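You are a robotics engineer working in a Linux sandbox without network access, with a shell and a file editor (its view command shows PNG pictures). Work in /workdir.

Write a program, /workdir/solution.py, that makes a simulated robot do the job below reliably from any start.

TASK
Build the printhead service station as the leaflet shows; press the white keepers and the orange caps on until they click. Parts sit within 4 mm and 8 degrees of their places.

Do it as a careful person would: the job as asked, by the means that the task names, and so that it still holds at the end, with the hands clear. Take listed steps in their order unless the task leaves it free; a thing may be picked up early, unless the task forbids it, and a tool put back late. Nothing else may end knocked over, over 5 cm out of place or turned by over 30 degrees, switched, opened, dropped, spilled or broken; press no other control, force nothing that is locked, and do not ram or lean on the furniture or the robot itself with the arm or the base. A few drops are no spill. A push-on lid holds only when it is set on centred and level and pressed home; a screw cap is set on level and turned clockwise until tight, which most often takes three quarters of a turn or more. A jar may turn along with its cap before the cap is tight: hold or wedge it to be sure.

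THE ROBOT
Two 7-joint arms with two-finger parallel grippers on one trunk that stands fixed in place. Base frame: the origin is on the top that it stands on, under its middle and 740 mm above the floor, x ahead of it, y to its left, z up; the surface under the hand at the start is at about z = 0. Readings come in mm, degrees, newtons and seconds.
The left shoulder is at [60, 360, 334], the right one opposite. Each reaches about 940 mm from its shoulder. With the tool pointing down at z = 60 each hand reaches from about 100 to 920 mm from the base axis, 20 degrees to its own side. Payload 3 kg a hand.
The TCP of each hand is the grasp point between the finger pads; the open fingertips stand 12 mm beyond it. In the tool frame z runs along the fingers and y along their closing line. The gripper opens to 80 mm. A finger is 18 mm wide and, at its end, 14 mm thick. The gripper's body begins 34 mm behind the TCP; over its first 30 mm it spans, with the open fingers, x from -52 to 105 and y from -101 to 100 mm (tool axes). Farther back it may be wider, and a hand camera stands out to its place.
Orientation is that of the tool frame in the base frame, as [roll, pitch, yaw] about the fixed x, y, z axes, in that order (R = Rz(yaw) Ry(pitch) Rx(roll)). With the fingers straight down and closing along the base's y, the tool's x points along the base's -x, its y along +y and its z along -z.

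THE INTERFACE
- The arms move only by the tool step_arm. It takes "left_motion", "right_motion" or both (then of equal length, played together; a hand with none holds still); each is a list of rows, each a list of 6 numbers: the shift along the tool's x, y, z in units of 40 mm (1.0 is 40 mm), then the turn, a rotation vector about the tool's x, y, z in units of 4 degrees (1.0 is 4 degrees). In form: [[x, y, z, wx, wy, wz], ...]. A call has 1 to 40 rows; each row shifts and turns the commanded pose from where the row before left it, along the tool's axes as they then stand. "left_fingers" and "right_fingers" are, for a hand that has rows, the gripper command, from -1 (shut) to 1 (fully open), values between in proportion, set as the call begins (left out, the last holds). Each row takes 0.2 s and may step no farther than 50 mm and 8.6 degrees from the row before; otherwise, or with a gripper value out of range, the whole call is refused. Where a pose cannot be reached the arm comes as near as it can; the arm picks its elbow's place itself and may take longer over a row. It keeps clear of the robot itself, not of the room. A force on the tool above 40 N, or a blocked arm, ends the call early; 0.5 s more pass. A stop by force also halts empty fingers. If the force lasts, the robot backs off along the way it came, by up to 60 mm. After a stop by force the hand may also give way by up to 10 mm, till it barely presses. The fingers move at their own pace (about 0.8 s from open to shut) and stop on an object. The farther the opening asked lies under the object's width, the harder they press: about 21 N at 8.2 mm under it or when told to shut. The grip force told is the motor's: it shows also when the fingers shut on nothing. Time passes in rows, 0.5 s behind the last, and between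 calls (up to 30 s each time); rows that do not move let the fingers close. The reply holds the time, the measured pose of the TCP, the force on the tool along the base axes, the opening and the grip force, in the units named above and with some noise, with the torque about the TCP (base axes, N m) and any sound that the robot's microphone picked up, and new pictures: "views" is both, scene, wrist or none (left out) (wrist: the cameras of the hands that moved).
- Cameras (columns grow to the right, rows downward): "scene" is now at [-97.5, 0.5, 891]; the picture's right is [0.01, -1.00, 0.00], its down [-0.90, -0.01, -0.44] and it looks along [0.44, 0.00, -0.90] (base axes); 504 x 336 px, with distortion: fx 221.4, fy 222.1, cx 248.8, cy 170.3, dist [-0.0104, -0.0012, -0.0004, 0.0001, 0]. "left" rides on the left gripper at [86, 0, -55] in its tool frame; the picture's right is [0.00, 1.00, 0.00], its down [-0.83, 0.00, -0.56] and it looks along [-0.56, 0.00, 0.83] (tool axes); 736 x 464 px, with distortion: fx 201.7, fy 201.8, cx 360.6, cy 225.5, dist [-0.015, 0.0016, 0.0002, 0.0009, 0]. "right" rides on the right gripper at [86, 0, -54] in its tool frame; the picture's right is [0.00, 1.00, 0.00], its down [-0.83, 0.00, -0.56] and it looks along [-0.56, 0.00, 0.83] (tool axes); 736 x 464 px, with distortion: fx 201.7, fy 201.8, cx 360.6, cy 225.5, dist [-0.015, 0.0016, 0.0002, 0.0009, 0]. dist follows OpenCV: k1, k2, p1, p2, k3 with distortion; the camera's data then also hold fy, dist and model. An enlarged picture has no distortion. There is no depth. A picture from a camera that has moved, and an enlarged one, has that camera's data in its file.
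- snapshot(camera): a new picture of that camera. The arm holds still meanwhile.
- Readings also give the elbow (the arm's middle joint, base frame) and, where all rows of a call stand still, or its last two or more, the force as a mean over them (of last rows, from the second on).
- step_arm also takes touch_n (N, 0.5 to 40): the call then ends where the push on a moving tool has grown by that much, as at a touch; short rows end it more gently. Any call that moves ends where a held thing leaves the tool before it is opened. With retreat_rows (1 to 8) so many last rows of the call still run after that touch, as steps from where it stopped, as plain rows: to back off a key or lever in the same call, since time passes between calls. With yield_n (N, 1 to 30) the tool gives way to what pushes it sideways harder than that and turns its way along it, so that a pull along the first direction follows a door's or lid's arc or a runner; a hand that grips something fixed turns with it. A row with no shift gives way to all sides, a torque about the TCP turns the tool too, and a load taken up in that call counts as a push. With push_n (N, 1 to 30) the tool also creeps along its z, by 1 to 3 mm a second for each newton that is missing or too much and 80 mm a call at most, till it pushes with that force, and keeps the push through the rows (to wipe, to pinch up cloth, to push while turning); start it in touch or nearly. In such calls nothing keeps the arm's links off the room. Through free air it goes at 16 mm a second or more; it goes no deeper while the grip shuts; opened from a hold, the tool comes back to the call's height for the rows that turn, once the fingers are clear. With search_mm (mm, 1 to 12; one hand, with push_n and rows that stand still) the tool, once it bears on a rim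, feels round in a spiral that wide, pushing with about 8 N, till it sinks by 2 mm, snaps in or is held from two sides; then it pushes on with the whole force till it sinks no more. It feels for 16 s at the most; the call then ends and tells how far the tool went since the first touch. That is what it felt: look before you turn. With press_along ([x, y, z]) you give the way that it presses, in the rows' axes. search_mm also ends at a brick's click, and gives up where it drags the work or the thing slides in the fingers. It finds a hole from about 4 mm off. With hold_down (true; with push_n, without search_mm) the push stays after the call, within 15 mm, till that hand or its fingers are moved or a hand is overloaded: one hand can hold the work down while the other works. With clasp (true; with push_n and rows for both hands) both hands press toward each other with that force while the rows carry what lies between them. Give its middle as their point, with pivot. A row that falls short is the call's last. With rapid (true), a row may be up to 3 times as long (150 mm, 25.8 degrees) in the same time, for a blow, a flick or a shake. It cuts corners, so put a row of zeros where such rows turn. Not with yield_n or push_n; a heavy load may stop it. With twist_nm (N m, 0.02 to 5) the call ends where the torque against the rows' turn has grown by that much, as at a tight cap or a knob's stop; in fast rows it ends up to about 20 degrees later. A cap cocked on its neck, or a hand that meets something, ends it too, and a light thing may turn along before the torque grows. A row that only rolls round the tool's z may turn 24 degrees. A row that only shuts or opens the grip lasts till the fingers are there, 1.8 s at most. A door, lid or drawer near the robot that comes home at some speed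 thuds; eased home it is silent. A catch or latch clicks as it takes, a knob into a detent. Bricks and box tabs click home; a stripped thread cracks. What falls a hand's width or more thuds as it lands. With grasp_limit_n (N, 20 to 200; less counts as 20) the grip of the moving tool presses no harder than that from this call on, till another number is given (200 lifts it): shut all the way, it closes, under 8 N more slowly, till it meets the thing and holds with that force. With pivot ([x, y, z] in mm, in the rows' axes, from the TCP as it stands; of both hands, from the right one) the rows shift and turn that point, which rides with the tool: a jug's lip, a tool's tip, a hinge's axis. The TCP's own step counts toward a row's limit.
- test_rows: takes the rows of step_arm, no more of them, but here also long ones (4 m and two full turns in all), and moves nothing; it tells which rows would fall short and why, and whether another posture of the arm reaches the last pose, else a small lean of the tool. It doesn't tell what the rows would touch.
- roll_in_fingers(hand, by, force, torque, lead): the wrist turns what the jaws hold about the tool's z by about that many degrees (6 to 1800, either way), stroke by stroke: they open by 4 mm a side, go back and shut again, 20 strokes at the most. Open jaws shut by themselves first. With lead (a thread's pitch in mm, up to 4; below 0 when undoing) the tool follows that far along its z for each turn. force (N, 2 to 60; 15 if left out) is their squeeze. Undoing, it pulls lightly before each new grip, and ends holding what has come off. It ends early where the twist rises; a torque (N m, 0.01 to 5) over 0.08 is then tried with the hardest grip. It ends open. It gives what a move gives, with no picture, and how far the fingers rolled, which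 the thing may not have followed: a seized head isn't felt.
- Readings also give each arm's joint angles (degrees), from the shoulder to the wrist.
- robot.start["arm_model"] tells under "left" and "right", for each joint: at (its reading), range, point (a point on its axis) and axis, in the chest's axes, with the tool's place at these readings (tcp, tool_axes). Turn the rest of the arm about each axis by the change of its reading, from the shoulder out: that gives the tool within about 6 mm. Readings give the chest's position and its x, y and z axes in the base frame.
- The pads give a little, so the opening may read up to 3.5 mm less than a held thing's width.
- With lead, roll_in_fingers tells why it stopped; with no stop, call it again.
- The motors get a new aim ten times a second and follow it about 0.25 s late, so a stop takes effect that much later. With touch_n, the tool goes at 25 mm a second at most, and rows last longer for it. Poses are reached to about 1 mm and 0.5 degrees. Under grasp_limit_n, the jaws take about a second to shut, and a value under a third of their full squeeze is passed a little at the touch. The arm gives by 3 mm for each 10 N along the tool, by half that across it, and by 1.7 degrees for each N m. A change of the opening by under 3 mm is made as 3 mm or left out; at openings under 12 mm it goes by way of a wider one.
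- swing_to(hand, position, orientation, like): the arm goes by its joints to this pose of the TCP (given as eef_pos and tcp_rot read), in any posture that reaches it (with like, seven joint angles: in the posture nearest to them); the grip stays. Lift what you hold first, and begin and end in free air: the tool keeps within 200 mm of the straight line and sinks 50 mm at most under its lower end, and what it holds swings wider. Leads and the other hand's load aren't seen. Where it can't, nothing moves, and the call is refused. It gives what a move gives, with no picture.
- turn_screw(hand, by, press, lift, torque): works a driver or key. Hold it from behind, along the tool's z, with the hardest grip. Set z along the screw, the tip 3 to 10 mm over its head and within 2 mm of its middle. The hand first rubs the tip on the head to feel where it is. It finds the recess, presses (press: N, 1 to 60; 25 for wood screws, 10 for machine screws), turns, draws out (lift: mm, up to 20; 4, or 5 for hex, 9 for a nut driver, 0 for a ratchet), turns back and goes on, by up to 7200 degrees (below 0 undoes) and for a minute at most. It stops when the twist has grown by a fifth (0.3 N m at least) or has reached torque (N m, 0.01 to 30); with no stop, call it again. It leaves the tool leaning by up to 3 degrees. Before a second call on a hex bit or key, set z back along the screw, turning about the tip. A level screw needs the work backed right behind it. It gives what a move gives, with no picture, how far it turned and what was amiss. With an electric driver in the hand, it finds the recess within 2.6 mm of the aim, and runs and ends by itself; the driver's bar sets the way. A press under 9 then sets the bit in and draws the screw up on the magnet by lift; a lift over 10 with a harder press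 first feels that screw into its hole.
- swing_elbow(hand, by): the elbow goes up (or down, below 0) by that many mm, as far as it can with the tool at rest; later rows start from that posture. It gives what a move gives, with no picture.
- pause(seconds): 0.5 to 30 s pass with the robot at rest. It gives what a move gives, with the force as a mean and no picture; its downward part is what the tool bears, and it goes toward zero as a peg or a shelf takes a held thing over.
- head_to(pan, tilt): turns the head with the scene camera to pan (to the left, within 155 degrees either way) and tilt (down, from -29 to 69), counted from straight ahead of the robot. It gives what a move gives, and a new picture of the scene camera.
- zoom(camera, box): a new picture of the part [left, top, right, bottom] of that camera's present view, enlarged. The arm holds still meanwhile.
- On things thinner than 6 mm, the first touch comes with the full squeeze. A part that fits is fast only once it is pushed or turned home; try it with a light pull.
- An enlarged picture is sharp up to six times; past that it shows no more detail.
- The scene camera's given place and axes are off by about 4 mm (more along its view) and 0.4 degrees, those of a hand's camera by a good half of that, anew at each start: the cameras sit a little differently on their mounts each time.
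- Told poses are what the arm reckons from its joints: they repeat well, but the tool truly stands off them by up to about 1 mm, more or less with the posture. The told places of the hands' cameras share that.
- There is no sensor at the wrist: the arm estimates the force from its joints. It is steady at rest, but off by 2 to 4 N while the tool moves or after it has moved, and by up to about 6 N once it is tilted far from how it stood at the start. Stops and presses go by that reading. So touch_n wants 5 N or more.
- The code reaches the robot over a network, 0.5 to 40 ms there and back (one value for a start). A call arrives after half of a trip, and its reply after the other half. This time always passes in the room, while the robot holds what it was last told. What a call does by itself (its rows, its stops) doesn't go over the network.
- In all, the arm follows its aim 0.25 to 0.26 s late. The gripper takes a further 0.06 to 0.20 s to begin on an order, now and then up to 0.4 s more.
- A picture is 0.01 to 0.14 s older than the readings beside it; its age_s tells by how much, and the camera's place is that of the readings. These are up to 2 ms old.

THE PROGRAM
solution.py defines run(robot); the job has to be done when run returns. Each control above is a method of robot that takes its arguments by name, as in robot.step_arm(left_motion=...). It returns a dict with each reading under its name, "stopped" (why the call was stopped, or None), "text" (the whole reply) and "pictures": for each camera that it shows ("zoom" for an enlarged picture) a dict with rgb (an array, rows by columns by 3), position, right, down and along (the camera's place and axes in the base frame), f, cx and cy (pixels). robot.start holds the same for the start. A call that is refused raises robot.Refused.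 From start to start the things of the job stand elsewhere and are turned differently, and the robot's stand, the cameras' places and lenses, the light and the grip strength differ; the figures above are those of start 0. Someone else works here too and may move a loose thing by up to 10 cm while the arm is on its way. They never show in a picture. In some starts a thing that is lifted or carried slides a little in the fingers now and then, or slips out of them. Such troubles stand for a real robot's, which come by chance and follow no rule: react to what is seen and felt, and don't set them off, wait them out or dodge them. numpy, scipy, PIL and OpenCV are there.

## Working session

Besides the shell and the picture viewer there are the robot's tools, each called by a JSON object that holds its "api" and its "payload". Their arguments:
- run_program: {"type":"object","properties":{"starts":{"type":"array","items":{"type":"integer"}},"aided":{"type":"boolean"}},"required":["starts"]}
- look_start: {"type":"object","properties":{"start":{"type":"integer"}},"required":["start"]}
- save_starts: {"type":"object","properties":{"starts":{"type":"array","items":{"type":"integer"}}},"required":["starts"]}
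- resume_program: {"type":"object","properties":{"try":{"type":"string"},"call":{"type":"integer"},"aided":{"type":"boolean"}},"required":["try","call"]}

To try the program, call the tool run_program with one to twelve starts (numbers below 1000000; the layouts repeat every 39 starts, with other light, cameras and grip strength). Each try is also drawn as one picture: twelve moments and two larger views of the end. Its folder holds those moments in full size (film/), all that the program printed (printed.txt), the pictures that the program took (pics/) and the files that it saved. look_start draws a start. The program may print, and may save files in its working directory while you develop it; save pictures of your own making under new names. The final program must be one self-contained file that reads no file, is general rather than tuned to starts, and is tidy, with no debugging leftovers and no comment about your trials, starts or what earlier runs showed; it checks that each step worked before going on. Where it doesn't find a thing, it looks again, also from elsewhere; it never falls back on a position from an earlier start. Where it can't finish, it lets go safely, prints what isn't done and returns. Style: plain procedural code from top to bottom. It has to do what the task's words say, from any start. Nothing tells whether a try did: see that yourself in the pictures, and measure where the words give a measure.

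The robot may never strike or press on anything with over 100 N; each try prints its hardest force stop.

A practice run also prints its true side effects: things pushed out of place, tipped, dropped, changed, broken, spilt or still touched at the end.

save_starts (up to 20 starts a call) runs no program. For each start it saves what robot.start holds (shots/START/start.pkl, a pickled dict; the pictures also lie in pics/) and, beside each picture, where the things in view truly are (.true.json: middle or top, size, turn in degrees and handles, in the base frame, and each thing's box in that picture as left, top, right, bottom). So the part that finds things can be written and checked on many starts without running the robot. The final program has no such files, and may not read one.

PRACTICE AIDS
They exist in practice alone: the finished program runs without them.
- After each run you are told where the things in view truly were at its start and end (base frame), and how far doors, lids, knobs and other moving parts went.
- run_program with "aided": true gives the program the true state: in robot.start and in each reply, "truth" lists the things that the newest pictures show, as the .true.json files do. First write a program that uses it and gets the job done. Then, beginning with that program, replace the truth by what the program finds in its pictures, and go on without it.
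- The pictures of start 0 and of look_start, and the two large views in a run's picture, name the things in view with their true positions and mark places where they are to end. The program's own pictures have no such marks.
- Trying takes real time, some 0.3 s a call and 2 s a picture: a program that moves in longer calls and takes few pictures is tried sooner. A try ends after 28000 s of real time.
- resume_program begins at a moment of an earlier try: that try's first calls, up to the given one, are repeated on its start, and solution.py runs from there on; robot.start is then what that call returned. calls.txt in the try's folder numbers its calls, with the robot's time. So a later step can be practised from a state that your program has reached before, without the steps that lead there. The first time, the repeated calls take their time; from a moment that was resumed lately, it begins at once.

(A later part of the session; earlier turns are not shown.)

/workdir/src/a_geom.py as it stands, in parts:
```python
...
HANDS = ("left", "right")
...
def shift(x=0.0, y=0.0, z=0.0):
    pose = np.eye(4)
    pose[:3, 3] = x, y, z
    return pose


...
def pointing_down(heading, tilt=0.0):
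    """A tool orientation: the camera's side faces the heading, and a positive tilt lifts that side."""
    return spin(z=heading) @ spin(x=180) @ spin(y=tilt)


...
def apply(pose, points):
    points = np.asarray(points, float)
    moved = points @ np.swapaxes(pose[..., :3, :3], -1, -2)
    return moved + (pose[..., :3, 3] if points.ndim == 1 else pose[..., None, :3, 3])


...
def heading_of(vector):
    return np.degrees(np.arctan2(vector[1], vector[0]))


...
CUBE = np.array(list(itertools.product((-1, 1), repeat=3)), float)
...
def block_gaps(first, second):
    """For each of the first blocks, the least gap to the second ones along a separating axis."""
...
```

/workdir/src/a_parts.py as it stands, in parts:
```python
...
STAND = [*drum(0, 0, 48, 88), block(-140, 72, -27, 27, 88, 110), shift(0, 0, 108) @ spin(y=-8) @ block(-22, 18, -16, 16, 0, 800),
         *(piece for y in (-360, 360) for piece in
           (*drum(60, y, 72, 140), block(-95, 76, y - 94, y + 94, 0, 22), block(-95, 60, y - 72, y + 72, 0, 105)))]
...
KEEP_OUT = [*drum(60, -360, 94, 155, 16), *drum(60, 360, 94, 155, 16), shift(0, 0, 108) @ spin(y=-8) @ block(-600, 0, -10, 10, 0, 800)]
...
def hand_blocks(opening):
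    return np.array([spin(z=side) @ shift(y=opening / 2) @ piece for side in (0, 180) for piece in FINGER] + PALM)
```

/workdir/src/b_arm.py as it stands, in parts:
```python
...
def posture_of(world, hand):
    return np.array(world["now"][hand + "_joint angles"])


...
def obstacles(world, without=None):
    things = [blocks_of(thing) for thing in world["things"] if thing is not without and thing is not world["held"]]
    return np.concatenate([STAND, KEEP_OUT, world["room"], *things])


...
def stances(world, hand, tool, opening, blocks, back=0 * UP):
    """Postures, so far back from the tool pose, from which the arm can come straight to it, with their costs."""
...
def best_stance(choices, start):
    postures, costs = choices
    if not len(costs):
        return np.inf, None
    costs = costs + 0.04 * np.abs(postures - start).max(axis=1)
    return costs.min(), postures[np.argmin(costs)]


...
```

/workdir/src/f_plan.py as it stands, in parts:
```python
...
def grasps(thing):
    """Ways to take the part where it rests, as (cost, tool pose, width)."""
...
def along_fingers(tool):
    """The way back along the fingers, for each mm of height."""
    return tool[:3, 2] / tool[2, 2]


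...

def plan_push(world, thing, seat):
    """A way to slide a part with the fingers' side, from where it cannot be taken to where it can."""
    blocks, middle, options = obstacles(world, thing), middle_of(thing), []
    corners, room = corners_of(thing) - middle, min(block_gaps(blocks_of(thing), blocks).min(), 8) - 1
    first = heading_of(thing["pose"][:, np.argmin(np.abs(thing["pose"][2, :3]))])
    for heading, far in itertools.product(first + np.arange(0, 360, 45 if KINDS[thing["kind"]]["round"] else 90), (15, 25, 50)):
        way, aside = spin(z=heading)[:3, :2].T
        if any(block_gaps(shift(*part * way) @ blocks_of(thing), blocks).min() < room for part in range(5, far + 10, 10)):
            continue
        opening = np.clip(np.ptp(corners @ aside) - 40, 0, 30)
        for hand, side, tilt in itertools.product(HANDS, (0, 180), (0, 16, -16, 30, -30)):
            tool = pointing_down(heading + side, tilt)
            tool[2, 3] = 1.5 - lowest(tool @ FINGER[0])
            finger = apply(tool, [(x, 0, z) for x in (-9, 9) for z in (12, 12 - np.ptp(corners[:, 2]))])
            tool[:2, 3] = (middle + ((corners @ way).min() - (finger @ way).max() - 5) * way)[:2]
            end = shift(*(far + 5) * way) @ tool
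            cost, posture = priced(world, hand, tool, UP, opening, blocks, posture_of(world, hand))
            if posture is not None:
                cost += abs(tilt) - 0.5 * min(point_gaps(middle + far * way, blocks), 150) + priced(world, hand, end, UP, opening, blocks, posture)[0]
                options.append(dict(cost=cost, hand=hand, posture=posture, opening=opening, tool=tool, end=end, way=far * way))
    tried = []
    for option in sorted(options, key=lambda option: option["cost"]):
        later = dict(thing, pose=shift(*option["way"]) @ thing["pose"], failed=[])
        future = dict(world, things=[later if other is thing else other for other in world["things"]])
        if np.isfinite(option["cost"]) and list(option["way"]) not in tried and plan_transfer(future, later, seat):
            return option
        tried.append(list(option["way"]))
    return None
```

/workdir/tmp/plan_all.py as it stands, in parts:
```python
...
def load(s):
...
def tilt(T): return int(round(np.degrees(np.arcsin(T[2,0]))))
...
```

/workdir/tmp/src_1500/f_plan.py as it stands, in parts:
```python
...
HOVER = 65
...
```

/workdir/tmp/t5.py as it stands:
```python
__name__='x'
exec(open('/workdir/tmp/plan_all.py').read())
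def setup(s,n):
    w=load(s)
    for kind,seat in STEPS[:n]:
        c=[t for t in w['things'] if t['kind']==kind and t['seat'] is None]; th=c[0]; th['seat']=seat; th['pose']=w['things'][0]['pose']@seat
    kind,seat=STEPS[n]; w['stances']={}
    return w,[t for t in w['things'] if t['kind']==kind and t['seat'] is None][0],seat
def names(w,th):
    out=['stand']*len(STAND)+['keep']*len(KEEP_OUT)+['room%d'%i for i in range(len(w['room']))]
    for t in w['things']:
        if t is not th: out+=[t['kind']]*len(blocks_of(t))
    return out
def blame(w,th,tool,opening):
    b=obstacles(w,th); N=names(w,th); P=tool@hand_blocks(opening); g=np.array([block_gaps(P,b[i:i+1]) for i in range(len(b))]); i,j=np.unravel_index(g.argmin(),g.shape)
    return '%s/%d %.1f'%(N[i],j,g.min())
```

```bash
cd /workdir; cat > tmp/t3.py <<'E'
exec(open('/workdir/tmp/t5.py').read())
w,th,seat=setup(23,5); print(apply(w['room'][2],CUBE).round()[::2,:2].tolist(),apply(w['room'][0],CUBE).round()[:4].tolist())
for c,tool,width in grasps(th):
    o=[best_stance(stances(w,h,tool,width+10,obstacles(w,th),HOVER*along_fingers(tool)),posture_of(w,h))[0] for h in HANDS]
    if abs(tilt(tool))in(0,16,32,34,42): print(width,tilt(tool),round(heading_of(tool[:,0])),blame(w,th,tool,width+10),np.round(o),end=' | ')
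print()
for s in range(26):
    w=load(s); P=w['things'][0]['pose']; 
    print(s,P[:2,3].round(),round(heading_of(P[:,0])),[round(max(block_gaps(P@shift(x,0,50)@pointing_down(h)@hand_blocks(32),np.array([*STAND,*KEEP_OUT,*w['room']])).min() for h in (0,180))) for x in (-86,-36,20,48,76)],end='; ')
E
python3 tmp/t3.py
```

```text
[[532.0, 445.0], [643.0, 459.0], [559.0, 231.0], [670.0, 245.0]] [[474.0, -289.0, 0.0], [663.0, -299.0, 270.0], [496.0, 131.0, 0.0], [685.0, 121.0, 270.0]]
12.0 0 36 room0/7 -29.3 [inf inf] | 12.0 16 36 room0/7 -33.1 [inf inf] | 12.0 -16 36 room0/7 -20.2 [inf inf] | 12.0 34 36 room0/6 -32.8 [inf inf] | 12.0 -32 36 room2/10 -32.2 [inf inf] | 12.0 42 36 room0/6 -28.9 [inf inf] | 12.0 -32 36 room2/10 -32.2 [inf inf] | 12.0 42 36 room0/6 -26.1 [inf inf] | 12.0 0 -144 room0/7 -29.3 [inf inf] | 12.0 16 -144 room0/7 -20.2 [inf inf] | 12.0 -16 -144 room0/7 -33.1 [inf inf] | 12.0 34 -144 room2/8 -21.1 [inf inf] | 12.0 -32 -144 room0/6 -33.9 [inf inf] | 12.0 42 -144 room2/8 -30.1 [inf inf] | 12.0 -32 -144 room0/6 -30.7 [inf inf] | 12.0 42 -144 room2/8 -30.1 [inf inf] | 24.0 0 126 room2/2 -1.3 [inf inf] | 24.0 16 126 room0/8 -2.3 [inf inf] | 24.0 -16 126 room2/2 -1.3 [inf inf] | 24.0 34 126 room0/8 -24.2 [inf inf] | 24.0 -32 126 room2/6 -7.4 [inf inf] | 24.0 42 126 room0/8 -34.3 [inf inf] | 24.0 -32 126 room2/6 -7.4 [inf inf] | 24.0 42 126 room0/8 -37.8 [inf inf] | 24.0 0 -54 room0/11 -28.0 [inf inf] | 24.0 16 -54 room2/5 -1.3 [inf inf] | 24.0 -16 -54 room0/11 -52.8 [inf inf] | 24.0 34 -54 room2/6 -8.8 [inf inf] | 24.0 -32 -54 room0/9 -54.9 [inf inf] | 24.0 42 -54 room2/6 -14.4 [inf inf] | 24.0 -32 -54 room0/9 -58.9 [inf inf] | 24.0 42 -54 room2/6 -14.4 [inf inf] | 
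0 [239.  -8.] 101 [76, 67, 56, 54, 54]; 1 [190.  44.] 88 [12, 13, 15, 37, 65]; 2 [277.  36.] -87 [102, 102, 102, 103, 104]; 3 [241. -59.] 178 [150, 149, 98, 70, 42]; 4 [306. 180.] 90 [131, 113, 87, 71, 53]; 5 [288.  15.] -92 [115, 113, 111, 111, 111]; 6 [238. 165.] -75 [24, 62, 93, 93, 93]; 7 [184. -63.] -164 [134, 86, 32, 7, -18]; 8 [259. 121.] 44 [62, 112, 113, 113, 113]; 9 [256. -54.] 16 [42, 88, 142, 139, 145]; 10 [160.  39.] 68 [-18, -18, 32, 49, 68]; 11 [251. 110.] 152 [143, 134, 85, 60, 54]; 12 [218. -61.] 4 [9, 55, 111, 139, 155]; 13 [313.  -8.] -90 [130, 130, 130, 130, 130]; 14 [321.  15.] 100 [104, 111, 119, 123, 127]; 15 [286.  13.] -93 [107, 109, 109, 109, 109]; 16 [271.  28.] -90 [96, 96, 96, 96, 96]; 17 [239. 182.] 175 [120, 103, 52, 31, 9]; 18 [144.  80.] 96 [-18, -18, 23, 37, 42]; 19 [235. 109.] -88 [49, 82, 63, 63, 63]; 20 [199. -67.] -42 [-2, 35, 89, 113, 113]; 21 [147. 167.] 164 [92, 52, 9, -13, -27]; 22 [ 272. -164.] 114 [76, 76, 76, 95, 99]; 23 [ 253. -275.] -21 [-33, -1, 43, 71, 94]; 24 [ 316. -125.] -90 [128, 128, 123, 107, 96]; 25 [256. 173.] -36 [35, 85, 123, 136, 143]; 
```

```bash
cd /workdir; cat > tmp/t3.py <<'E'
exec(open('/workdir/tmp/t5.py').read())
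w,th,seat=setup(23,5); _tilt=tilt
src=open('src/f_plan.py').read(); src=src[src.index('def plan_push'):].replace("            continue\n","            print('blocked',heading,far); continue\n").replace("            if posture is not None:","            if far==25 and hand=='left': print(round(heading),side,tilt,blame(world,thing,tool,opening),'/',blame(world,thing,end,opening),np.round(cost),end=' | ')\n            if posture is not None:")
exec(src)
print(plan_push(w,th,seat) is not None)
E
python3 tmp/t3.py; ls runs | grep start23; python3 -c "
import json,glob
for f in glob.glob('/workdir/shots/23/pics/*.true.json')[:1]:
    for t in json.load(open(f))['things']:
        if 'wipes' in t['name'] or 'leaflet' in t['name']: print(t)"
```

```text
126 0 0 room0/8 -10.3 / room2/6 -5.5 inf | 126 0 16 room0/8 -25.8 / room2/6 -10.6 inf | 126 0 -16 room2/6 -11.4 / room2/6 -11.4 inf | 126 0 30 room0/8 -43.4 / room0/8 -15.9 inf | 126 0 -30 room2/6 -19.2 / room2/6 -19.2 inf | 126 180 0 room0/11 -49.1 / room0/11 -24.1 inf | 126 180 16 room0/11 -25.5 / room2/6 -11.4 inf | 126 180 -16 room0/9 -57.3 / room0/11 -47.4 inf | 126 180 30 room2/6 -19.2 / room2/6 -19.2 inf | 126 180 -30 room0/9 -58.9 / room0/9 -47.2 inf | 216 0 0 room0/7 -13.0 / room0/7 -31.9 inf | 216 0 16 room2/8 -15.3 / room0/7 -21.9 inf | 216 0 -16 room0/7 -25.7 / room0/7 -39.4 inf | 216 0 30 room2/8 -29.7 / room2/8 -29.7 inf | 216 0 -30 room0/7 -33.6 / room0/7 -40.4 inf | 216 180 0 room0/7 -13.0 / room0/7 -31.9 inf | 216 180 16 room0/7 -25.7 / room0/7 -39.4 inf | 216 180 -16 room2/9 -16.6 / room0/7 -21.9 inf | 216 180 30 room0/7 -33.6 / room0/7 -40.4 inf | 216 180 -30 room2/10 -41.4 / room2/10 -41.4 inf | 306 0 0 room0/11 -14.9 / room0/11 -41.3 inf | 306 0 16 room2/6 -11.4 / room2/6 -11.4 inf | 306 0 -16 room0/11 -32.2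 / room0/10 -50.9 inf | 306 0 30 room2/6 -19.2 / room2/6 -19.2 inf | 306 0 -30 room0/11 -36.4 / room0/9 -52.5 inf | 306 180 0 room2/6 -5.5 / room2/6 -5.5 inf | 306 180 16 room2/6 -11.4 / room0/8 -9.2 inf | 306 180 -16 room2/6 -11.4 / room2/6 -11.4 inf | 306 180 30 room2/6 -19.2 / room0/8 -22.3 inf | 306 180 -30 room2/6 -19.2 / room2/6 -19.2 inf | blocked 396.0 25
blocked 396.0 50
False
012_start23
{'name': 'leaflet', 'centre': [581.0, -84.0, 133.0], 'size': [420.0, 193.0, 265.0], 'yaw': -93.0, 'tilt': 0, 'foot_top_z': [0.0, 265.0], 'box': [118, 22, 283, 149]}
```

```bash
cd /workdir; ls; wc -l src/*; cat build.sh
```

```text
__pycache__
ba.py
ba2.py
build.sh
dev_shapes.py
devaid.py
devcollect.py
devlib.py
devtail.py
devtruth.py
fingcal.py
mont.py
ortho.py
pics
runs
shots
solution.py
src
start0
tmp
xl.py
  176 src/a_geom.py
   99 src/a_parts.py
  211 src/b_arm.py
  134 src/c_edges.py
  151 src/d_move.py
  409 src/e_find.py
  184 src/f_plan.py
  397 src/g_job.py
 1761 total
#!/bin/bash
# build.sh [extra dev files...] -> solution.py
cd /workdir; cat src/*.py "$@" > solution.py; python3 -m py_compile solution.py
```

```bash
cd /workdir; cat src/a_geom.py src/a_parts.py src/b_arm.py
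```

```text
"""Builds the printhead service station with the two arms, guided by the hand cameras."""

import itertools

import cv2
import numpy as np
from scipy.sparse.csgraph import dijkstra
from scipy.spatial import ConvexHull
from scipy.spatial.transform import Rotation
from scipy.stats import theilslopes

HANDS = ("left", "right")
RANDOM = np.random.default_rng(0)
UP = np.array([0.0, 0.0, 1.0])


# ---------------------------------------------------------------- poses (4 x 4, mm and degrees)


def shift(x=0.0, y=0.0, z=0.0):
    pose = np.eye(4)
    pose[:3, 3] = x, y, z
    return pose


def spin(x=0.0, y=0.0, z=0.0):
    pose = np.eye(4)
    pose[:3, :3] = cv2.Rodrigues(np.radians([x, y, z]))[0]
    return pose


def frame(axes, position):
    pose = shift(*position)
    pose[:3, :3] = Rotation.from_matrix(np.transpose(axes)).as_matrix()
    return pose


def pointing_down(heading, tilt=0.0):
    """A tool orientation: the camera's side faces the heading, and a positive tilt lifts that side."""
    return spin(z=heading) @ spin(x=180) @ spin(y=tilt)


def inverse(pose):
    return np.linalg.inv(pose)


def apply(pose, points):
    points = np.asarray(points, float)
    moved = points @ np.swapaxes(pose[..., :3, :3], -1, -2)
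    return moved + (pose[..., :3, 3] if points.ndim == 1 else pose[..., None, :3, 3])


def nudged(pose, step):
    """The pose shifted by step[:3] and turned about its own origin by step[3:], in the outer axes."""
    result = spin(*step[3:]) @ pose
    result[:3, 3] = pose[:3, 3] + step[:3]
    return result


def step_between(first, second):
    turn = Rotation.from_matrix(second[:3, :3] @ first[:3, :3].T).as_rotvec(degrees=True)
    return np.r_[second[:3, 3] - first[:3, 3], turn]


def near(first, second, mm, degrees):
    step = step_between(first, second)
    return np.linalg.norm(step[:3]) < mm and np.linalg.norm(step[3:]) < degrees


def heading_of(vector):
    return np.degrees(np.arctan2(vector[1], vector[0]))


def unit(vectors):
    return vectors / np.maximum(np.linalg.norm(vectors, axis=-1, keepdims=True), 1e-9)


def turn_onto(vector, target):
    """The least turn that carries a vector onto a unit vector less than a right angle away."""
    axis = np.cross(unit(vector), target)
    return np.degrees(np.arcsin(np.linalg.norm(axis))) * unit(axis)


# ---------------------------------------------------------------- blocks, for keeping clear of things

CUBE = np.array(list(itertools.product((-1, 1), repeat=3)), float)


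def block(x0, x1, y0, y1, z0, z1):
    """A block, as the matrix that maps CUBE onto it."""
    return shift((x0 + x1) / 2, (y0 + y1) / 2, (z0 + z1) / 2) @ np.diag([(x1 - x0) / 2, (y1 - y0) / 2, (z1 - z0) / 2, 1])


def drum(x, y, radius, height, sides=8):
    half = radius * np.tan(np.pi / sides)
    return [shift(x, y) @ spin(z=turn) @ block(-radius, radius, -half, half, 0, height) for turn in np.arange(0, 180, 360 / sides)]


def point_gaps(points, blocks):
    """The distance from each point to the nearest block."""
    half = np.linalg.norm(blocks[:, :3, :3], axis=1)
    local = apply(inverse(blocks), points.reshape(-1, 3))
    outside = np.maximum(np.abs(local) - 1, 0) * half[:, None]
    return np.sqrt((outside ** 2).sum(axis=2).min(axis=0)).reshape(points.shape[:-1])


def block_gaps(first, second):
    """For each of the first blocks, the least gap to the second ones along a separating axis."""
    one, other = np.broadcast_arrays(first[:, None, :3].swapaxes(-1, -2), second[None, :, :3].swapaxes(-1, -2))
    crossed = np.cross(one[:, :, :3, None], other[:, :, None, :3]).reshape(len(first), len(second), 9, 3) + 1e-6
    axes = unit(np.concatenate([one[:, :, :3], other[:, :, :3], crossed], axis=2)).swapaxes(-1, -2)
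    apart = np.abs((one[:, :, 3:] - other[:, :, 3:]) @ axes)[:, :, 0]
    return (apart - np.abs(one[:, :, :3] @ axes).sum(axis=2) - np.abs(other[:, :, :3] @ axes).sum(axis=2)).max(axis=2).min(axis=1)


def lowest(blocks):
    return apply(blocks, CUBE)[..., 2].min()


# ---------------------------------------------------------------- shapes of convex solids, for seeing things


def layers(*rectangles, at=(0, 0)):
    """Corners of a solid through level rectangles, each given as (length, width, height)."""
    return [(at[0] + i * length / 2, at[1] + j * width / 2, z)
            for length, width, z in rectangles for i in (-1, 1) for j in (-1, 1)]


def discs(*circles, at=(0, 0)):
    """Corners of a round solid through level circles, each given as (radius, height)."""
    return [(at[0] + r * np.cos(a), at[1] + r * np.sin(a), z)
            for r, z in circles for a in np.radians(np.arange(0, 360, 15))]


def walls(length, width, thick, low, high, chamfer, at=(0, 0)):
    """Four mitred walls round an opening, chamfered at the mouth."""
    profile = [(0, low), (thick, low), (thick, high), (chamfer, high), (0, high - chamfer)]
    corners = [(-1, -1), (1, -1), (1, 1), (-1, 1), (-1, -1)]
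    return [[(at[0] + i * (length / 2 + out), at[1] + j * (width / 2 + out), z) for i, j in ends for out, z in profile]
            for ends in zip(corners, corners[1:])]


def ring(inner, outer, low, high, at=(0, 0)):
    angles = np.radians(np.arange(0, 361, 20))
    return [[(at[0] + r * np.cos(a), at[1] + r * np.sin(a), z) for a in ends for r in (inner, outer) for z in (low, high)]
            for ends in zip(angles, angles[1:])]


def make_shape(solids):
    points, planes, starts, edges, normals = [], [], [], [], []
    for corners in solids:
        hull = ConvexHull(np.array(corners, float))
        faces, face_of = np.unique(hull.equations.round(4) + 0.0, axis=0, return_inverse=True)
        for triangle, others in enumerate(hull.neighbors):
            for k, other in enumerate(others):
                if triangle < other and face_of[triangle] != face_of[other]:
                    edges.append(np.delete(hull.simplices[triangle], k) + len(points))
                    normals.append(hull.equations[[triangle, other], :3])
        starts.append(len(planes))
        planes.extend(faces)
        points.extend(corners)
    return dict(solids=[np.array(s, float) for s in solids], points=np.array(points, float), planes=np.array(planes),
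                starts=np.array(starts), edges=np.array(edges), normals=np.array(normals))


def cast(shape, pose, origin, rays):
    """How far each ray runs before it meets the shape (inf if it misses), and the face's normal there."""
    planes, starts = shape["planes"].astype(np.float32), shape["starts"]
    slope = (rays @ pose[:3, :3]).astype(np.float32) @ planes[:, :3].T
    slope[slope == 0] = 1e-9
    run = -(planes[:, :3] @ apply(inverse(pose), origin) + planes[:, 3]).astype(np.float32) / slope
    entering = np.where(slope < 0, run, -np.inf)
    enter = np.maximum.reduceat(entering, starts, axis=1)
    leave = np.minimum.reduceat(np.where(slope > 0, run, np.inf), starts, axis=1)
    depth = np.where((enter < leave) & (enter > 0), enter, np.inf).min(axis=1)
    return depth, planes[np.argmax(entering == depth[:, None], axis=1), :3]


# ---------------------------------------------------------------- the parts, each with its origin under its middle

FLOOR = 5.8
WELL, POSTS, WIPER_POCKETS = (-86, 0), ((0, 0), (96, 0)), ((-36, -16), (-36, 16))
CAP_POCKETS = (-28.5, -9.5, 9.5, 28.5)
POST_TIPS = np.array([block(x - 3, x + 3, -3, 3, 39, 42) for x, _ in POSTS])
RIMS = [block(-19.9, 116, -39.9, -37.2, 5.6, 14.5), block(-19.9, 116, 37.2, 39.9, 5.6, 14.5),
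        block(113.2, 116, -37.2, 37.2, 5.6, 14.5)]


def make_kind(colour, size, solids, hold=0.0, blocks=None, is_round=False):
    """hold is the height at which the finger pads take the upright part."""
    whole = block(-size[0] / 2, size[0] / 2, -size[1] / 2, size[1] / 2, 0, size[2])
    return dict(colour=colour, size=np.array(size, float), shape=make_shape(solids), hold=hold,
                blocks=np.array(blocks or [whole]), round=is_round)


KINDS = {
    "chassis": make_kind(
        "black", (232, 80, 42),
        [layers((200, 50, 0), (200, 50, 2.8)), layers((231.7, 79.8, 2.8), (231.7, 79.8, 5.6)),
         *apply(np.array(RIMS), CUBE), *walls(36.8, 52.8, 3, 5.6, 20, 1.5, WELL),
         *(wall for at in WIPER_POCKETS for wall in walls(12.6, 24.6, 3, 5.6, 15, 1.2, at)),
         *(discs((3, 5.6), (3, 40.5), (1.8, 42), at=at) for at in POSTS)],
        blocks=[block(-116, 116, -40, 40, 0, 6), *RIMS, block(-107.4, -64.6, -29.4, 29.4, 0, 20),
                block(-45.3, -26.7, -31.3, 31.3, 0, 15), *(block(x - 3, x + 3, -3, 3, 0, 42) for x, _ in POSTS)]),
    "pad": make_kind("pale", (36, 52, 28), [layers((34.3, 50.3, 0), (36, 52, 0.85), (36, 52, 27), (34, 50, 28))], 22.5),
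    "hood": make_kind(
        "grey", (49, 65, 34),
        [*walls(43.6, 59.6, 2.6, 0, 34, 0.01), *(layers((43.6, 3, 30), (43.6, 3, 34), at=(0, y)) for y in range(-20, 21, 10))], 23),
    "spring": make_kind("grey", (12, 12, 20), [discs((5.4, 0), (6, 0.8), (6, 19.2), (5.4, 20))], 16, is_round=True),
    "wiper": make_kind(
        "green", (12, 24, 31),
        [layers((10.5, 22.5, 0), (12, 24, 0.75), (12, 24, 21)), layers((3.2, 22, 21), (1.4, 22, 31))], 20.5,
        blocks=[block(-6, 6, -12, 12, 0, 21), block(-1.6, 1.6, -11, 11, 21, 31)]),
    "sled": make_kind(
        "blue", (115, 36, 11),
        [layers((78, 36, 0), (78, 36, 6)), *(wall for x in CAP_POCKETS for wall in walls(13.6, 28.6, 3, 6, 11, 1.2, (x, 0))),
         *ring(3.35, 9.5, 0, 5.5, (-48, 0)), *ring(3.35, 9.5, 0, 5.5, (48, 0))], 7,
        blocks=[block(-39, 39, -18, 18, 0, 11), block(-57.5, 57.5, -9.5, 9.5, 0, 5.5)]),
    "keeper": make_kind("pale", (14, 14, 14), [discs((7, 0), (7, 13), (6, 14))], 12, is_round=True),
    "cap": make_kind(
        "orange", (13, 28, 18), [layers((11.4, 26.4, 0), (13, 28, 0.8), (13, 28, 15)), *walls(8.2, 23.2, 2.4, 15, 18, 1)], 13),
}

# The leaflet's steps: each part with its seat in the chassis's frame.
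STEPS = [("pad", shift(*WELL, FLOOR)), ("hood", shift(*WELL, FLOOR)),
         *(("spring", shift(*at, FLOOR)) for at in POSTS), *(("wiper", shift(*at, FLOOR)) for at in WIPER_POCKETS),
         ("sled", shift(48, 0, FLOOR + 20)), *(("keeper", shift(*at, FLOOR + 26)) for at in POSTS),
         *(("cap", shift(48 + x, 0, FLOOR + 26)) for x in CAP_POCKETS)]

# How a part can rest, give or take half a turn about the upright.
RESTS = [spin(), spin(x=180), spin(y=90), spin(y=-90), spin(x=90), spin(x=-90)]


def resting(kind, turn, x=0.0, y=0.0, level=0.0):
    """The pose of a part that is turned so, with its middle over (x, y) and its lowest point on the level."""
    middle = apply(turn, [0, 0, KINDS[kind]["size"][2] / 2])
    return shift(x - middle[0], y - middle[1], level - apply(turn, KINDS[kind]["shape"]["points"])[:, 2].min()) @ turn


def middle_of(thing):
    return apply(thing["pose"], [0, 0, KINDS[thing["kind"]]["size"][2] / 2])


def blocks_of(thing):
    return thing["pose"] @ KINDS[thing["kind"]]["blocks"]


def corners_of(thing):
    return apply(blocks_of(thing), CUBE).reshape(-1, 3)


# ---------------------------------------------------------------- the robot's own build

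MOUNT = shift(85.55, 0, -54.2) @ spin(z=90) @ spin(x=-34.23)
PALM = [block(-24, 24, -101, 101, -45, -34), block(-32, 32, -103, 103, -105, -42), block(-52, -28, -40, 40, -90, -38),
        block(30, 88, -35, 35, -105, -47), block(88, 98, -35, 35, -105, -51), block(98, 106, -35, 35, -105, -60)]
FINGER = [block(-9, 9, 0, 14.5, -7, 12), shift(0, 15.5, -5.9) @ spin(x=31) @ block(-10.5, 10.5, -8, 0, -22, 0),
          block(-11.5, 11.5, 8, 27.5, -35, -22)]
STAND = [*drum(0, 0, 48, 88), block(-140, 72, -27, 27, 88, 110), shift(0, 0, 108) @ spin(y=-8) @ block(-22, 18, -16, 16, 0, 800),
         *(piece for y in (-360, 360) for piece in
           (*drum(60, y, 72, 140), block(-95, 76, y - 94, y + 94, 0, 22), block(-95, 60, y - 72, y + 72, 0, 105)))]
# Where the arms must not go: close to their feet, and round the back of the mast.
KEEP_OUT = [*drum(60, -360, 94, 155, 16), *drum(60, 360, 94, 155, 16), shift(0, 0, 108) @ spin(y=-8) @ block(-600, 0, -10, 10, 0, 800)]

# Sharp edges of one finger, as pairs of ends (x, y out from the pad's face, z in the tool frame).
FINGER_LINES = np.array([
    [(8.93, 9.36, -5.87), (8.83, 9.41, 7.76)], [(7.14, 9.76, 11.01), (7.1, -0.49, 10.79)],
    [(-8.69, 8.06, -5.68), (-8.8, 0.1, -5.41)], [(-8.8, 0.1, -5.41), (-8.66, -0.04, 0.66)],
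    [(8.74, 7.97, -6.01), (-7.51, 7.97, -6.04)], [(8.77, 14.41, -5.89), (8.79, 14.29, 7.6)],
    [(8.82, 15.93, -6.18), (10.14, 23.25, -19.19)], [(-8.83, 8.22, -6.64), (-10.06, 15.01, -18.12)],
    [(7.2, 14.46, 11.0), (7.38, 10.5, 10.89)]])


def hand_blocks(opening):
    return np.array([spin(z=side) @ shift(y=opening / 2) @ piece for side in (0, 180) for piece in FINGER] + PALM)


# ---------------------------------------------------------------- the arms' kinematics


def read_arm(reading, hand):
    """The arm's joint axes in the base frame and balls that cover its links, in the posture that the model is told for."""
    model, chest = reading["arm_model"][hand], frame(reading["chest axes"], reading["chest position"])
    point, axis = apply(chest, model["point"]), unit(np.array(model["axis"]) @ chest[:3, :3].T)
    tool = chest @ frame(model["tool_axes"], model["tcp"])
    shoulder, elbow, wrist = point[1], point[3], point[4]
    forearm = axis[4] * np.sign(axis[4] @ (elbow - wrist))
    bulge = -np.sign(shoulder[1]) * 85 * axis[5]
    balls = [*((0, shoulder - [0, 0, drop], 57) for drop in (60, 120, 180)),
             *((0, shoulder + aside * axis[1], 56) for aside in (-73, 0, 73)),
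             *((2, shoulder + part * (point[2] - shoulder), 57) for part in (0.3, 0.55, 0.8)),
             *((2, elbow + aside * axis[3], 57) for aside in (-55, 55)),
             *((4, wrist + up * forearm, 56) for up in (200, 260, 320)),
             *((4, wrist + up * forearm + bulge, radius) for up, radius in ((0, 47), (65, 42), (130, 38))),
             (5, wrist, 53), *((5, apply(tool, [0, 0, z]), 47) for z in (-240, -195)),
             (6, apply(tool, [0, 0, -145]), 48), *((6, apply(tool, [x, 0, -125]), 30) for x in (-55, 55)),
             *((6, apply(tool, [0, y, -68]), 36) for y in (-72, -36, 0, 36, 72)),
             (6, apply(tool, [75, 0, -75]), 34), (6, apply(tool, [-32, 0, -60]), 28),
             *((6, apply(tool, [0, y, -8]), 22) for y in (-45, 0, 45))]
    link, centre, radius = (np.array(column) for column in zip(*balls))
    limits = np.array(model["range"])
    limits[5, 0] = 3  # the wrist is never bent backwards
    return dict(at=np.array(model["at"]), range=limits, point=point, axis=axis, tool=tool,
                link=link, centre=np.c_[centre, np.ones(len(link))], radius=radius, in_hand=np.arange(len(link)) >= len(link) - 10)


def joint_motion(arm, joint, radians):
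    cross = np.cross(np.eye(3), arm["axis"][joint])
    angle = np.asarray(radians)[..., None, None]
    motion = np.zeros(angle.shape[:-2] + (4, 4)) + np.eye(4)
    motion[..., :3, :3] += np.sin(angle) * cross + (1 - np.cos(angle)) * cross @ cross
    motion[..., :3, 3] = arm["point"][joint] - motion[..., :3, :3] @ arm["point"][joint]
    return motion


def link_motions(arm, postures):
    """How each of the seven links has moved from the model's posture."""
    turns = np.radians(postures - arm["at"])
    motions = itertools.accumulate((joint_motion(arm, k, turns[..., k]) for k in range(7)), np.matmul)
    return np.stack(list(motions), axis=-3)


def tool_in(arm, postures):
    return link_motions(arm, postures)[..., 6, :, :] @ arm["tool"]


def angle_about(axis, first, second):
    return np.arctan2(np.cross(first, second) @ axis, (first * second).sum(-1) - (first @ axis) * (second @ axis))


def two_turns(outer, inner, first, second, branch):
    """The turns about two square axes, the inner one first, that carry one vector onto the other."""
    with np.errstate(invalid="ignore"):
        aside = branch * np.sqrt((first ** 2).sum(-1) - (second @ outer) ** 2 - (first @ inner) ** 2)
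    between = np.outer(second @ outer, outer) + np.outer(first @ inner, inner) + np.outer(aside, np.cross(outer, inner))
    return angle_about(outer, between, second), angle_about(inner, first, between)


def postures_for(arm, tool):
    """Joint angles within range that give this tool pose, for the last joint in steps of three degrees."""
    point, axis = arm["point"], arm["axis"]
    last = np.radians(np.arange(*arm["range"][6], 3.0) - arm["at"][6])
    q7, wrist_branch, shoulder_branch = (grid.ravel() for grid in np.meshgrid(last, (-1, 1), (-1, 1)))
    sixth = tool @ inverse(arm["tool"]) @ joint_motion(arm, 6, -q7)
    shoulder = apply(inverse(sixth), point[1]) - point[4]
    upper, fore = (v - (v @ axis[3]) * axis[3] for v in (point[1] - point[3], point[4] - point[3]))
    with np.errstate(invalid="ignore"):
        inside = np.arccos((upper @ upper + fore @ fore - (shoulder ** 2).sum(-1)) / (2 * np.linalg.norm(upper) * np.linalg.norm(fore)))
    q4 = angle_about(axis[3], fore, upper) - inside
    q5, q6 = two_turns(axis[4], axis[5], shoulder, apply(joint_motion(arm, 3, -q4), point[1]) - point[4], wrist_branch)
    third = (sixth @ joint_motion(arm, 5, -q6) @ joint_motion(arm, 4, -q5) @ joint_motion(arm, 3, -q4))[:, :3, :3]
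    q1, q2 = two_turns(axis[0], axis[1], np.tile(axis[2], (len(q7), 1)), third @ axis[2], shoulder_branch)
    rest = (joint_motion(arm, 1, -q2) @ joint_motion(arm, 0, -q1))[:, :3, :3] @ third
    q3 = angle_about(axis[2], axis[3], rest @ axis[3])
    middle = arm["range"].mean(axis=1)
    postures = (np.degrees(np.stack([q1, q2, q3, q4, q5, q6, q7], axis=1)) + arm["at"] - middle + 180) % 360 - 180 + middle
    return postures[joint_room(arm, postures) > 0]


def joint_room(arm, postures):
    return np.minimum(postures - arm["range"][:, 0], arm["range"][:, 1] - postures).min(axis=-1)


def ball_centres(arm, postures):
    return np.einsum("...bij,bj->...bi", link_motions(arm, postures)[..., arm["link"], :3, :], arm["centre"])


def posture_of(world, hand):
    return np.array(world["now"][hand + "_joint angles"])


def tool_of(world, hand):
    pose = shift(*world["now"][hand + "_eef_pos"])
    pose[:3, :3] = Rotation.from_euler("xyz", world["now"][hand + "_tcp_rot"], degrees=True).as_matrix()
    return pose


def other_hand(hand):
    return HANDS[hand == "left"]


def side_of(hand):
    return 1 if hand == "left" else -1


# ---------------------------------------------------------------- keeping clear


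def obstacles(world, without=None):
    things = [blocks_of(thing) for thing in world["things"] if thing is not without and thing is not world["held"]]
    return np.concatenate([STAND, KEEP_OUT, world["room"], *things])


def clearance(world, hand, postures, blocks, with_hand=True):
    """The least gap in each posture between the arm and the bench, the blocks, its own foot and the other arm."""
    arm, other = world["arms"][hand], world["arms"][other_hand(hand)]
    centres, radius = ball_centres(arm, postures), arm["radius"]
    loose = (arm["link"] > 0) & (with_hand | ~arm["in_hand"])
    room = np.minimum(point_gaps(centres[:, loose], blocks), centres[:, loose, 2]) - radius[loose]
    front, foot = arm["link"] > 3, arm["link"] == 0
    own = np.linalg.norm(centres[:, front, None] - centres[:, None, foot], axis=3) - radius[front, None] - radius[foot]
    beside = ball_centres(other, world["other posture"][hand])
    mutual = np.linalg.norm(centres[:, :, None] - beside, axis=3) - radius[:, None] - other["radius"] - 15
    return np.minimum(room.min(axis=1), np.minimum(own.min(axis=(1, 2)), mutual.min(axis=(1, 2))))


def strain(world, hand, postures, blocks):
    """How awkward each posture is: little room to things and to the joints' ends, a twisted arm."""
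    gap, room = clearance(world, hand, postures, blocks, with_hand=False), joint_room(world["arms"][hand], postures)
    cost = 150 / np.maximum(gap + 5, 1) + 80 / (room + 2) + np.abs(postures) @ [0.02, 0.01, 0.04, 0, 0.03, 0, 0]
    return np.where((gap > 2) & (room > 1.5), cost, np.inf)


def stances(world, hand, tool, opening, blocks, back=0 * UP):
    """Postures, so far back from the tool pose, from which the arm can come straight to it, with their costs."""
    arm, pieces = world["arms"][hand], tool @ hand_blocks(opening)
    gaps = block_gaps(pieces, blocks)
    if gaps.min() < 0.3 or lowest(pieces) < 0.5 or block_gaps(shift(*back) @ pieces, blocks).min() < min(gaps.min(), 4):
        return np.zeros((0, 7)), np.zeros(0)
    low, high = postures_for(arm, tool), postures_for(arm, shift(*back) @ tool)
    if not len(low) or not len(high):
        return np.zeros((0, 7)), np.zeros(0)
    apart = np.linalg.norm(high[:, None] - low, axis=2)
    below = np.argmin(apart, axis=1)
    costs = (strain(world, hand, high, blocks) + strain(world, hand, low, blocks)[below]) / 2 + 0.2 * apart.min(axis=1)
    usable = np.isfinite(costs) & (apart.min(axis=1) < 10 + 0.7 * back[2])
    for posture in world["unreached"][hand]:
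        usable &= np.abs(high - posture).max(axis=1) > 12
    return high[usable], costs[usable] + 40 / (gaps[:6].min() + 1) + 80 / (gaps[6:].min() + 1)


def best_stance(choices, start):
    postures, costs = choices
    if not len(costs):
        return np.inf, None
    costs = costs + 0.04 * np.abs(postures - start).max(axis=1)
    return costs.min(), postures[np.argmin(costs)]


def swing_is_clear(world, hand, first, second, blocks, margin):
    way = np.linspace(first, second, int(np.abs(second - first).max() / 3) + 3)
    tools = tool_in(world["arms"][hand], way)
    places = tools[:, :3, 3]
    stray = np.linalg.norm(places - np.linspace(places[0], places[-1], len(way)), axis=1).max()
    floor = min(places[0, 2], places[-1, 2])
    if stray > 160 or places[:, 2].min() < max(floor - 30, min(floor - 3, 90)):
        return False
    gaps = clearance(world, hand, way, blocks)
    if world["held"]:
        carried = apply(tools @ world["held"]["hold"]["grip"], corners_of(dict(world["held"], pose=shift())))
        gaps = np.minimum(gaps, np.minimum(point_gaps(carried, blocks), carried[..., 2]).min(axis=1))
    return gaps.min() >= min(margin, gaps[0] - 1, gaps[-1] - 1)


def plan_swings(world, hand, goal, barred):
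    """Postures on a clear way to the goal, each reached from the one before by an even turn of all joints."""
    arm, blocks, start = world["arms"][hand], obstacles(world), posture_of(world, hand)
    nodes, verdicts = [start, goal, world["other posture"][other_hand(hand)], *world["trail"][hand][-5:-1]], {}
    for rise, spread, margin in ((50, 12, 18), (130, 20, 14), (220, 30, 10), (300, 30, 8), (90, 45, 8), (170, 45, 6)):
        for end, way in itertools.product((start, goal), (UP, np.array([1, 0, 0.3]))):
            aside = postures_for(arm, shift(*rise * way) @ tool_in(arm, end))
            gaps = clearance(world, hand, aside, blocks) if len(aside) else np.zeros(0)
            nodes += sorted(aside[gaps > 4], key=lambda posture: np.linalg.norm(posture - end))[:1]
            nodes += list(RANDOM.permutation(aside[gaps > 25])[:6 * (rise > 50)])
        tries = start + RANDOM.random((400, 1)) * (goal - start) + RANDOM.normal(0, spread, (400, 7))
        tries = tries[(joint_room(arm, tries) > 3) & (tool_in(arm, tries)[:, 2, 3] > 110)]
        nodes += list(tries[clearance(world, hand, tries, blocks) > 25][:25]) if len(tries) else []
        lengths = 40 + np.linalg.norm((np.array(nodes)[:, None] - nodes) * [1, 1.5, 1, 1.5, 0.7, 1, 0.3], axis=2)
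        verdicts = {pair: True for pair, clear in verdicts.items() if clear}
        for _ in range(250):
            before = dijkstra(lengths, indices=1, return_predecessors=True)[1]
            if before[0] < 0:
                break
            route = [0]
            while route[-1] != 1:
                route.append(before[route[-1]])
            for pair in zip(route, route[1:]):
                first, second = nodes[pair[0]], nodes[pair[1]]
                refused = any(np.abs(np.r_[first, second] - swing).max() < 3 for swing in barred)
                if not verdicts.get(pair) and (refused or not swing_is_clear(world, hand, first, second, blocks, margin)):
                    lengths[pair], lengths[pair[::-1]] = 0, 0
                    break
                verdicts[pair] = True
            else:
                return [nodes[k] for k in route[1:]]
    return None
```

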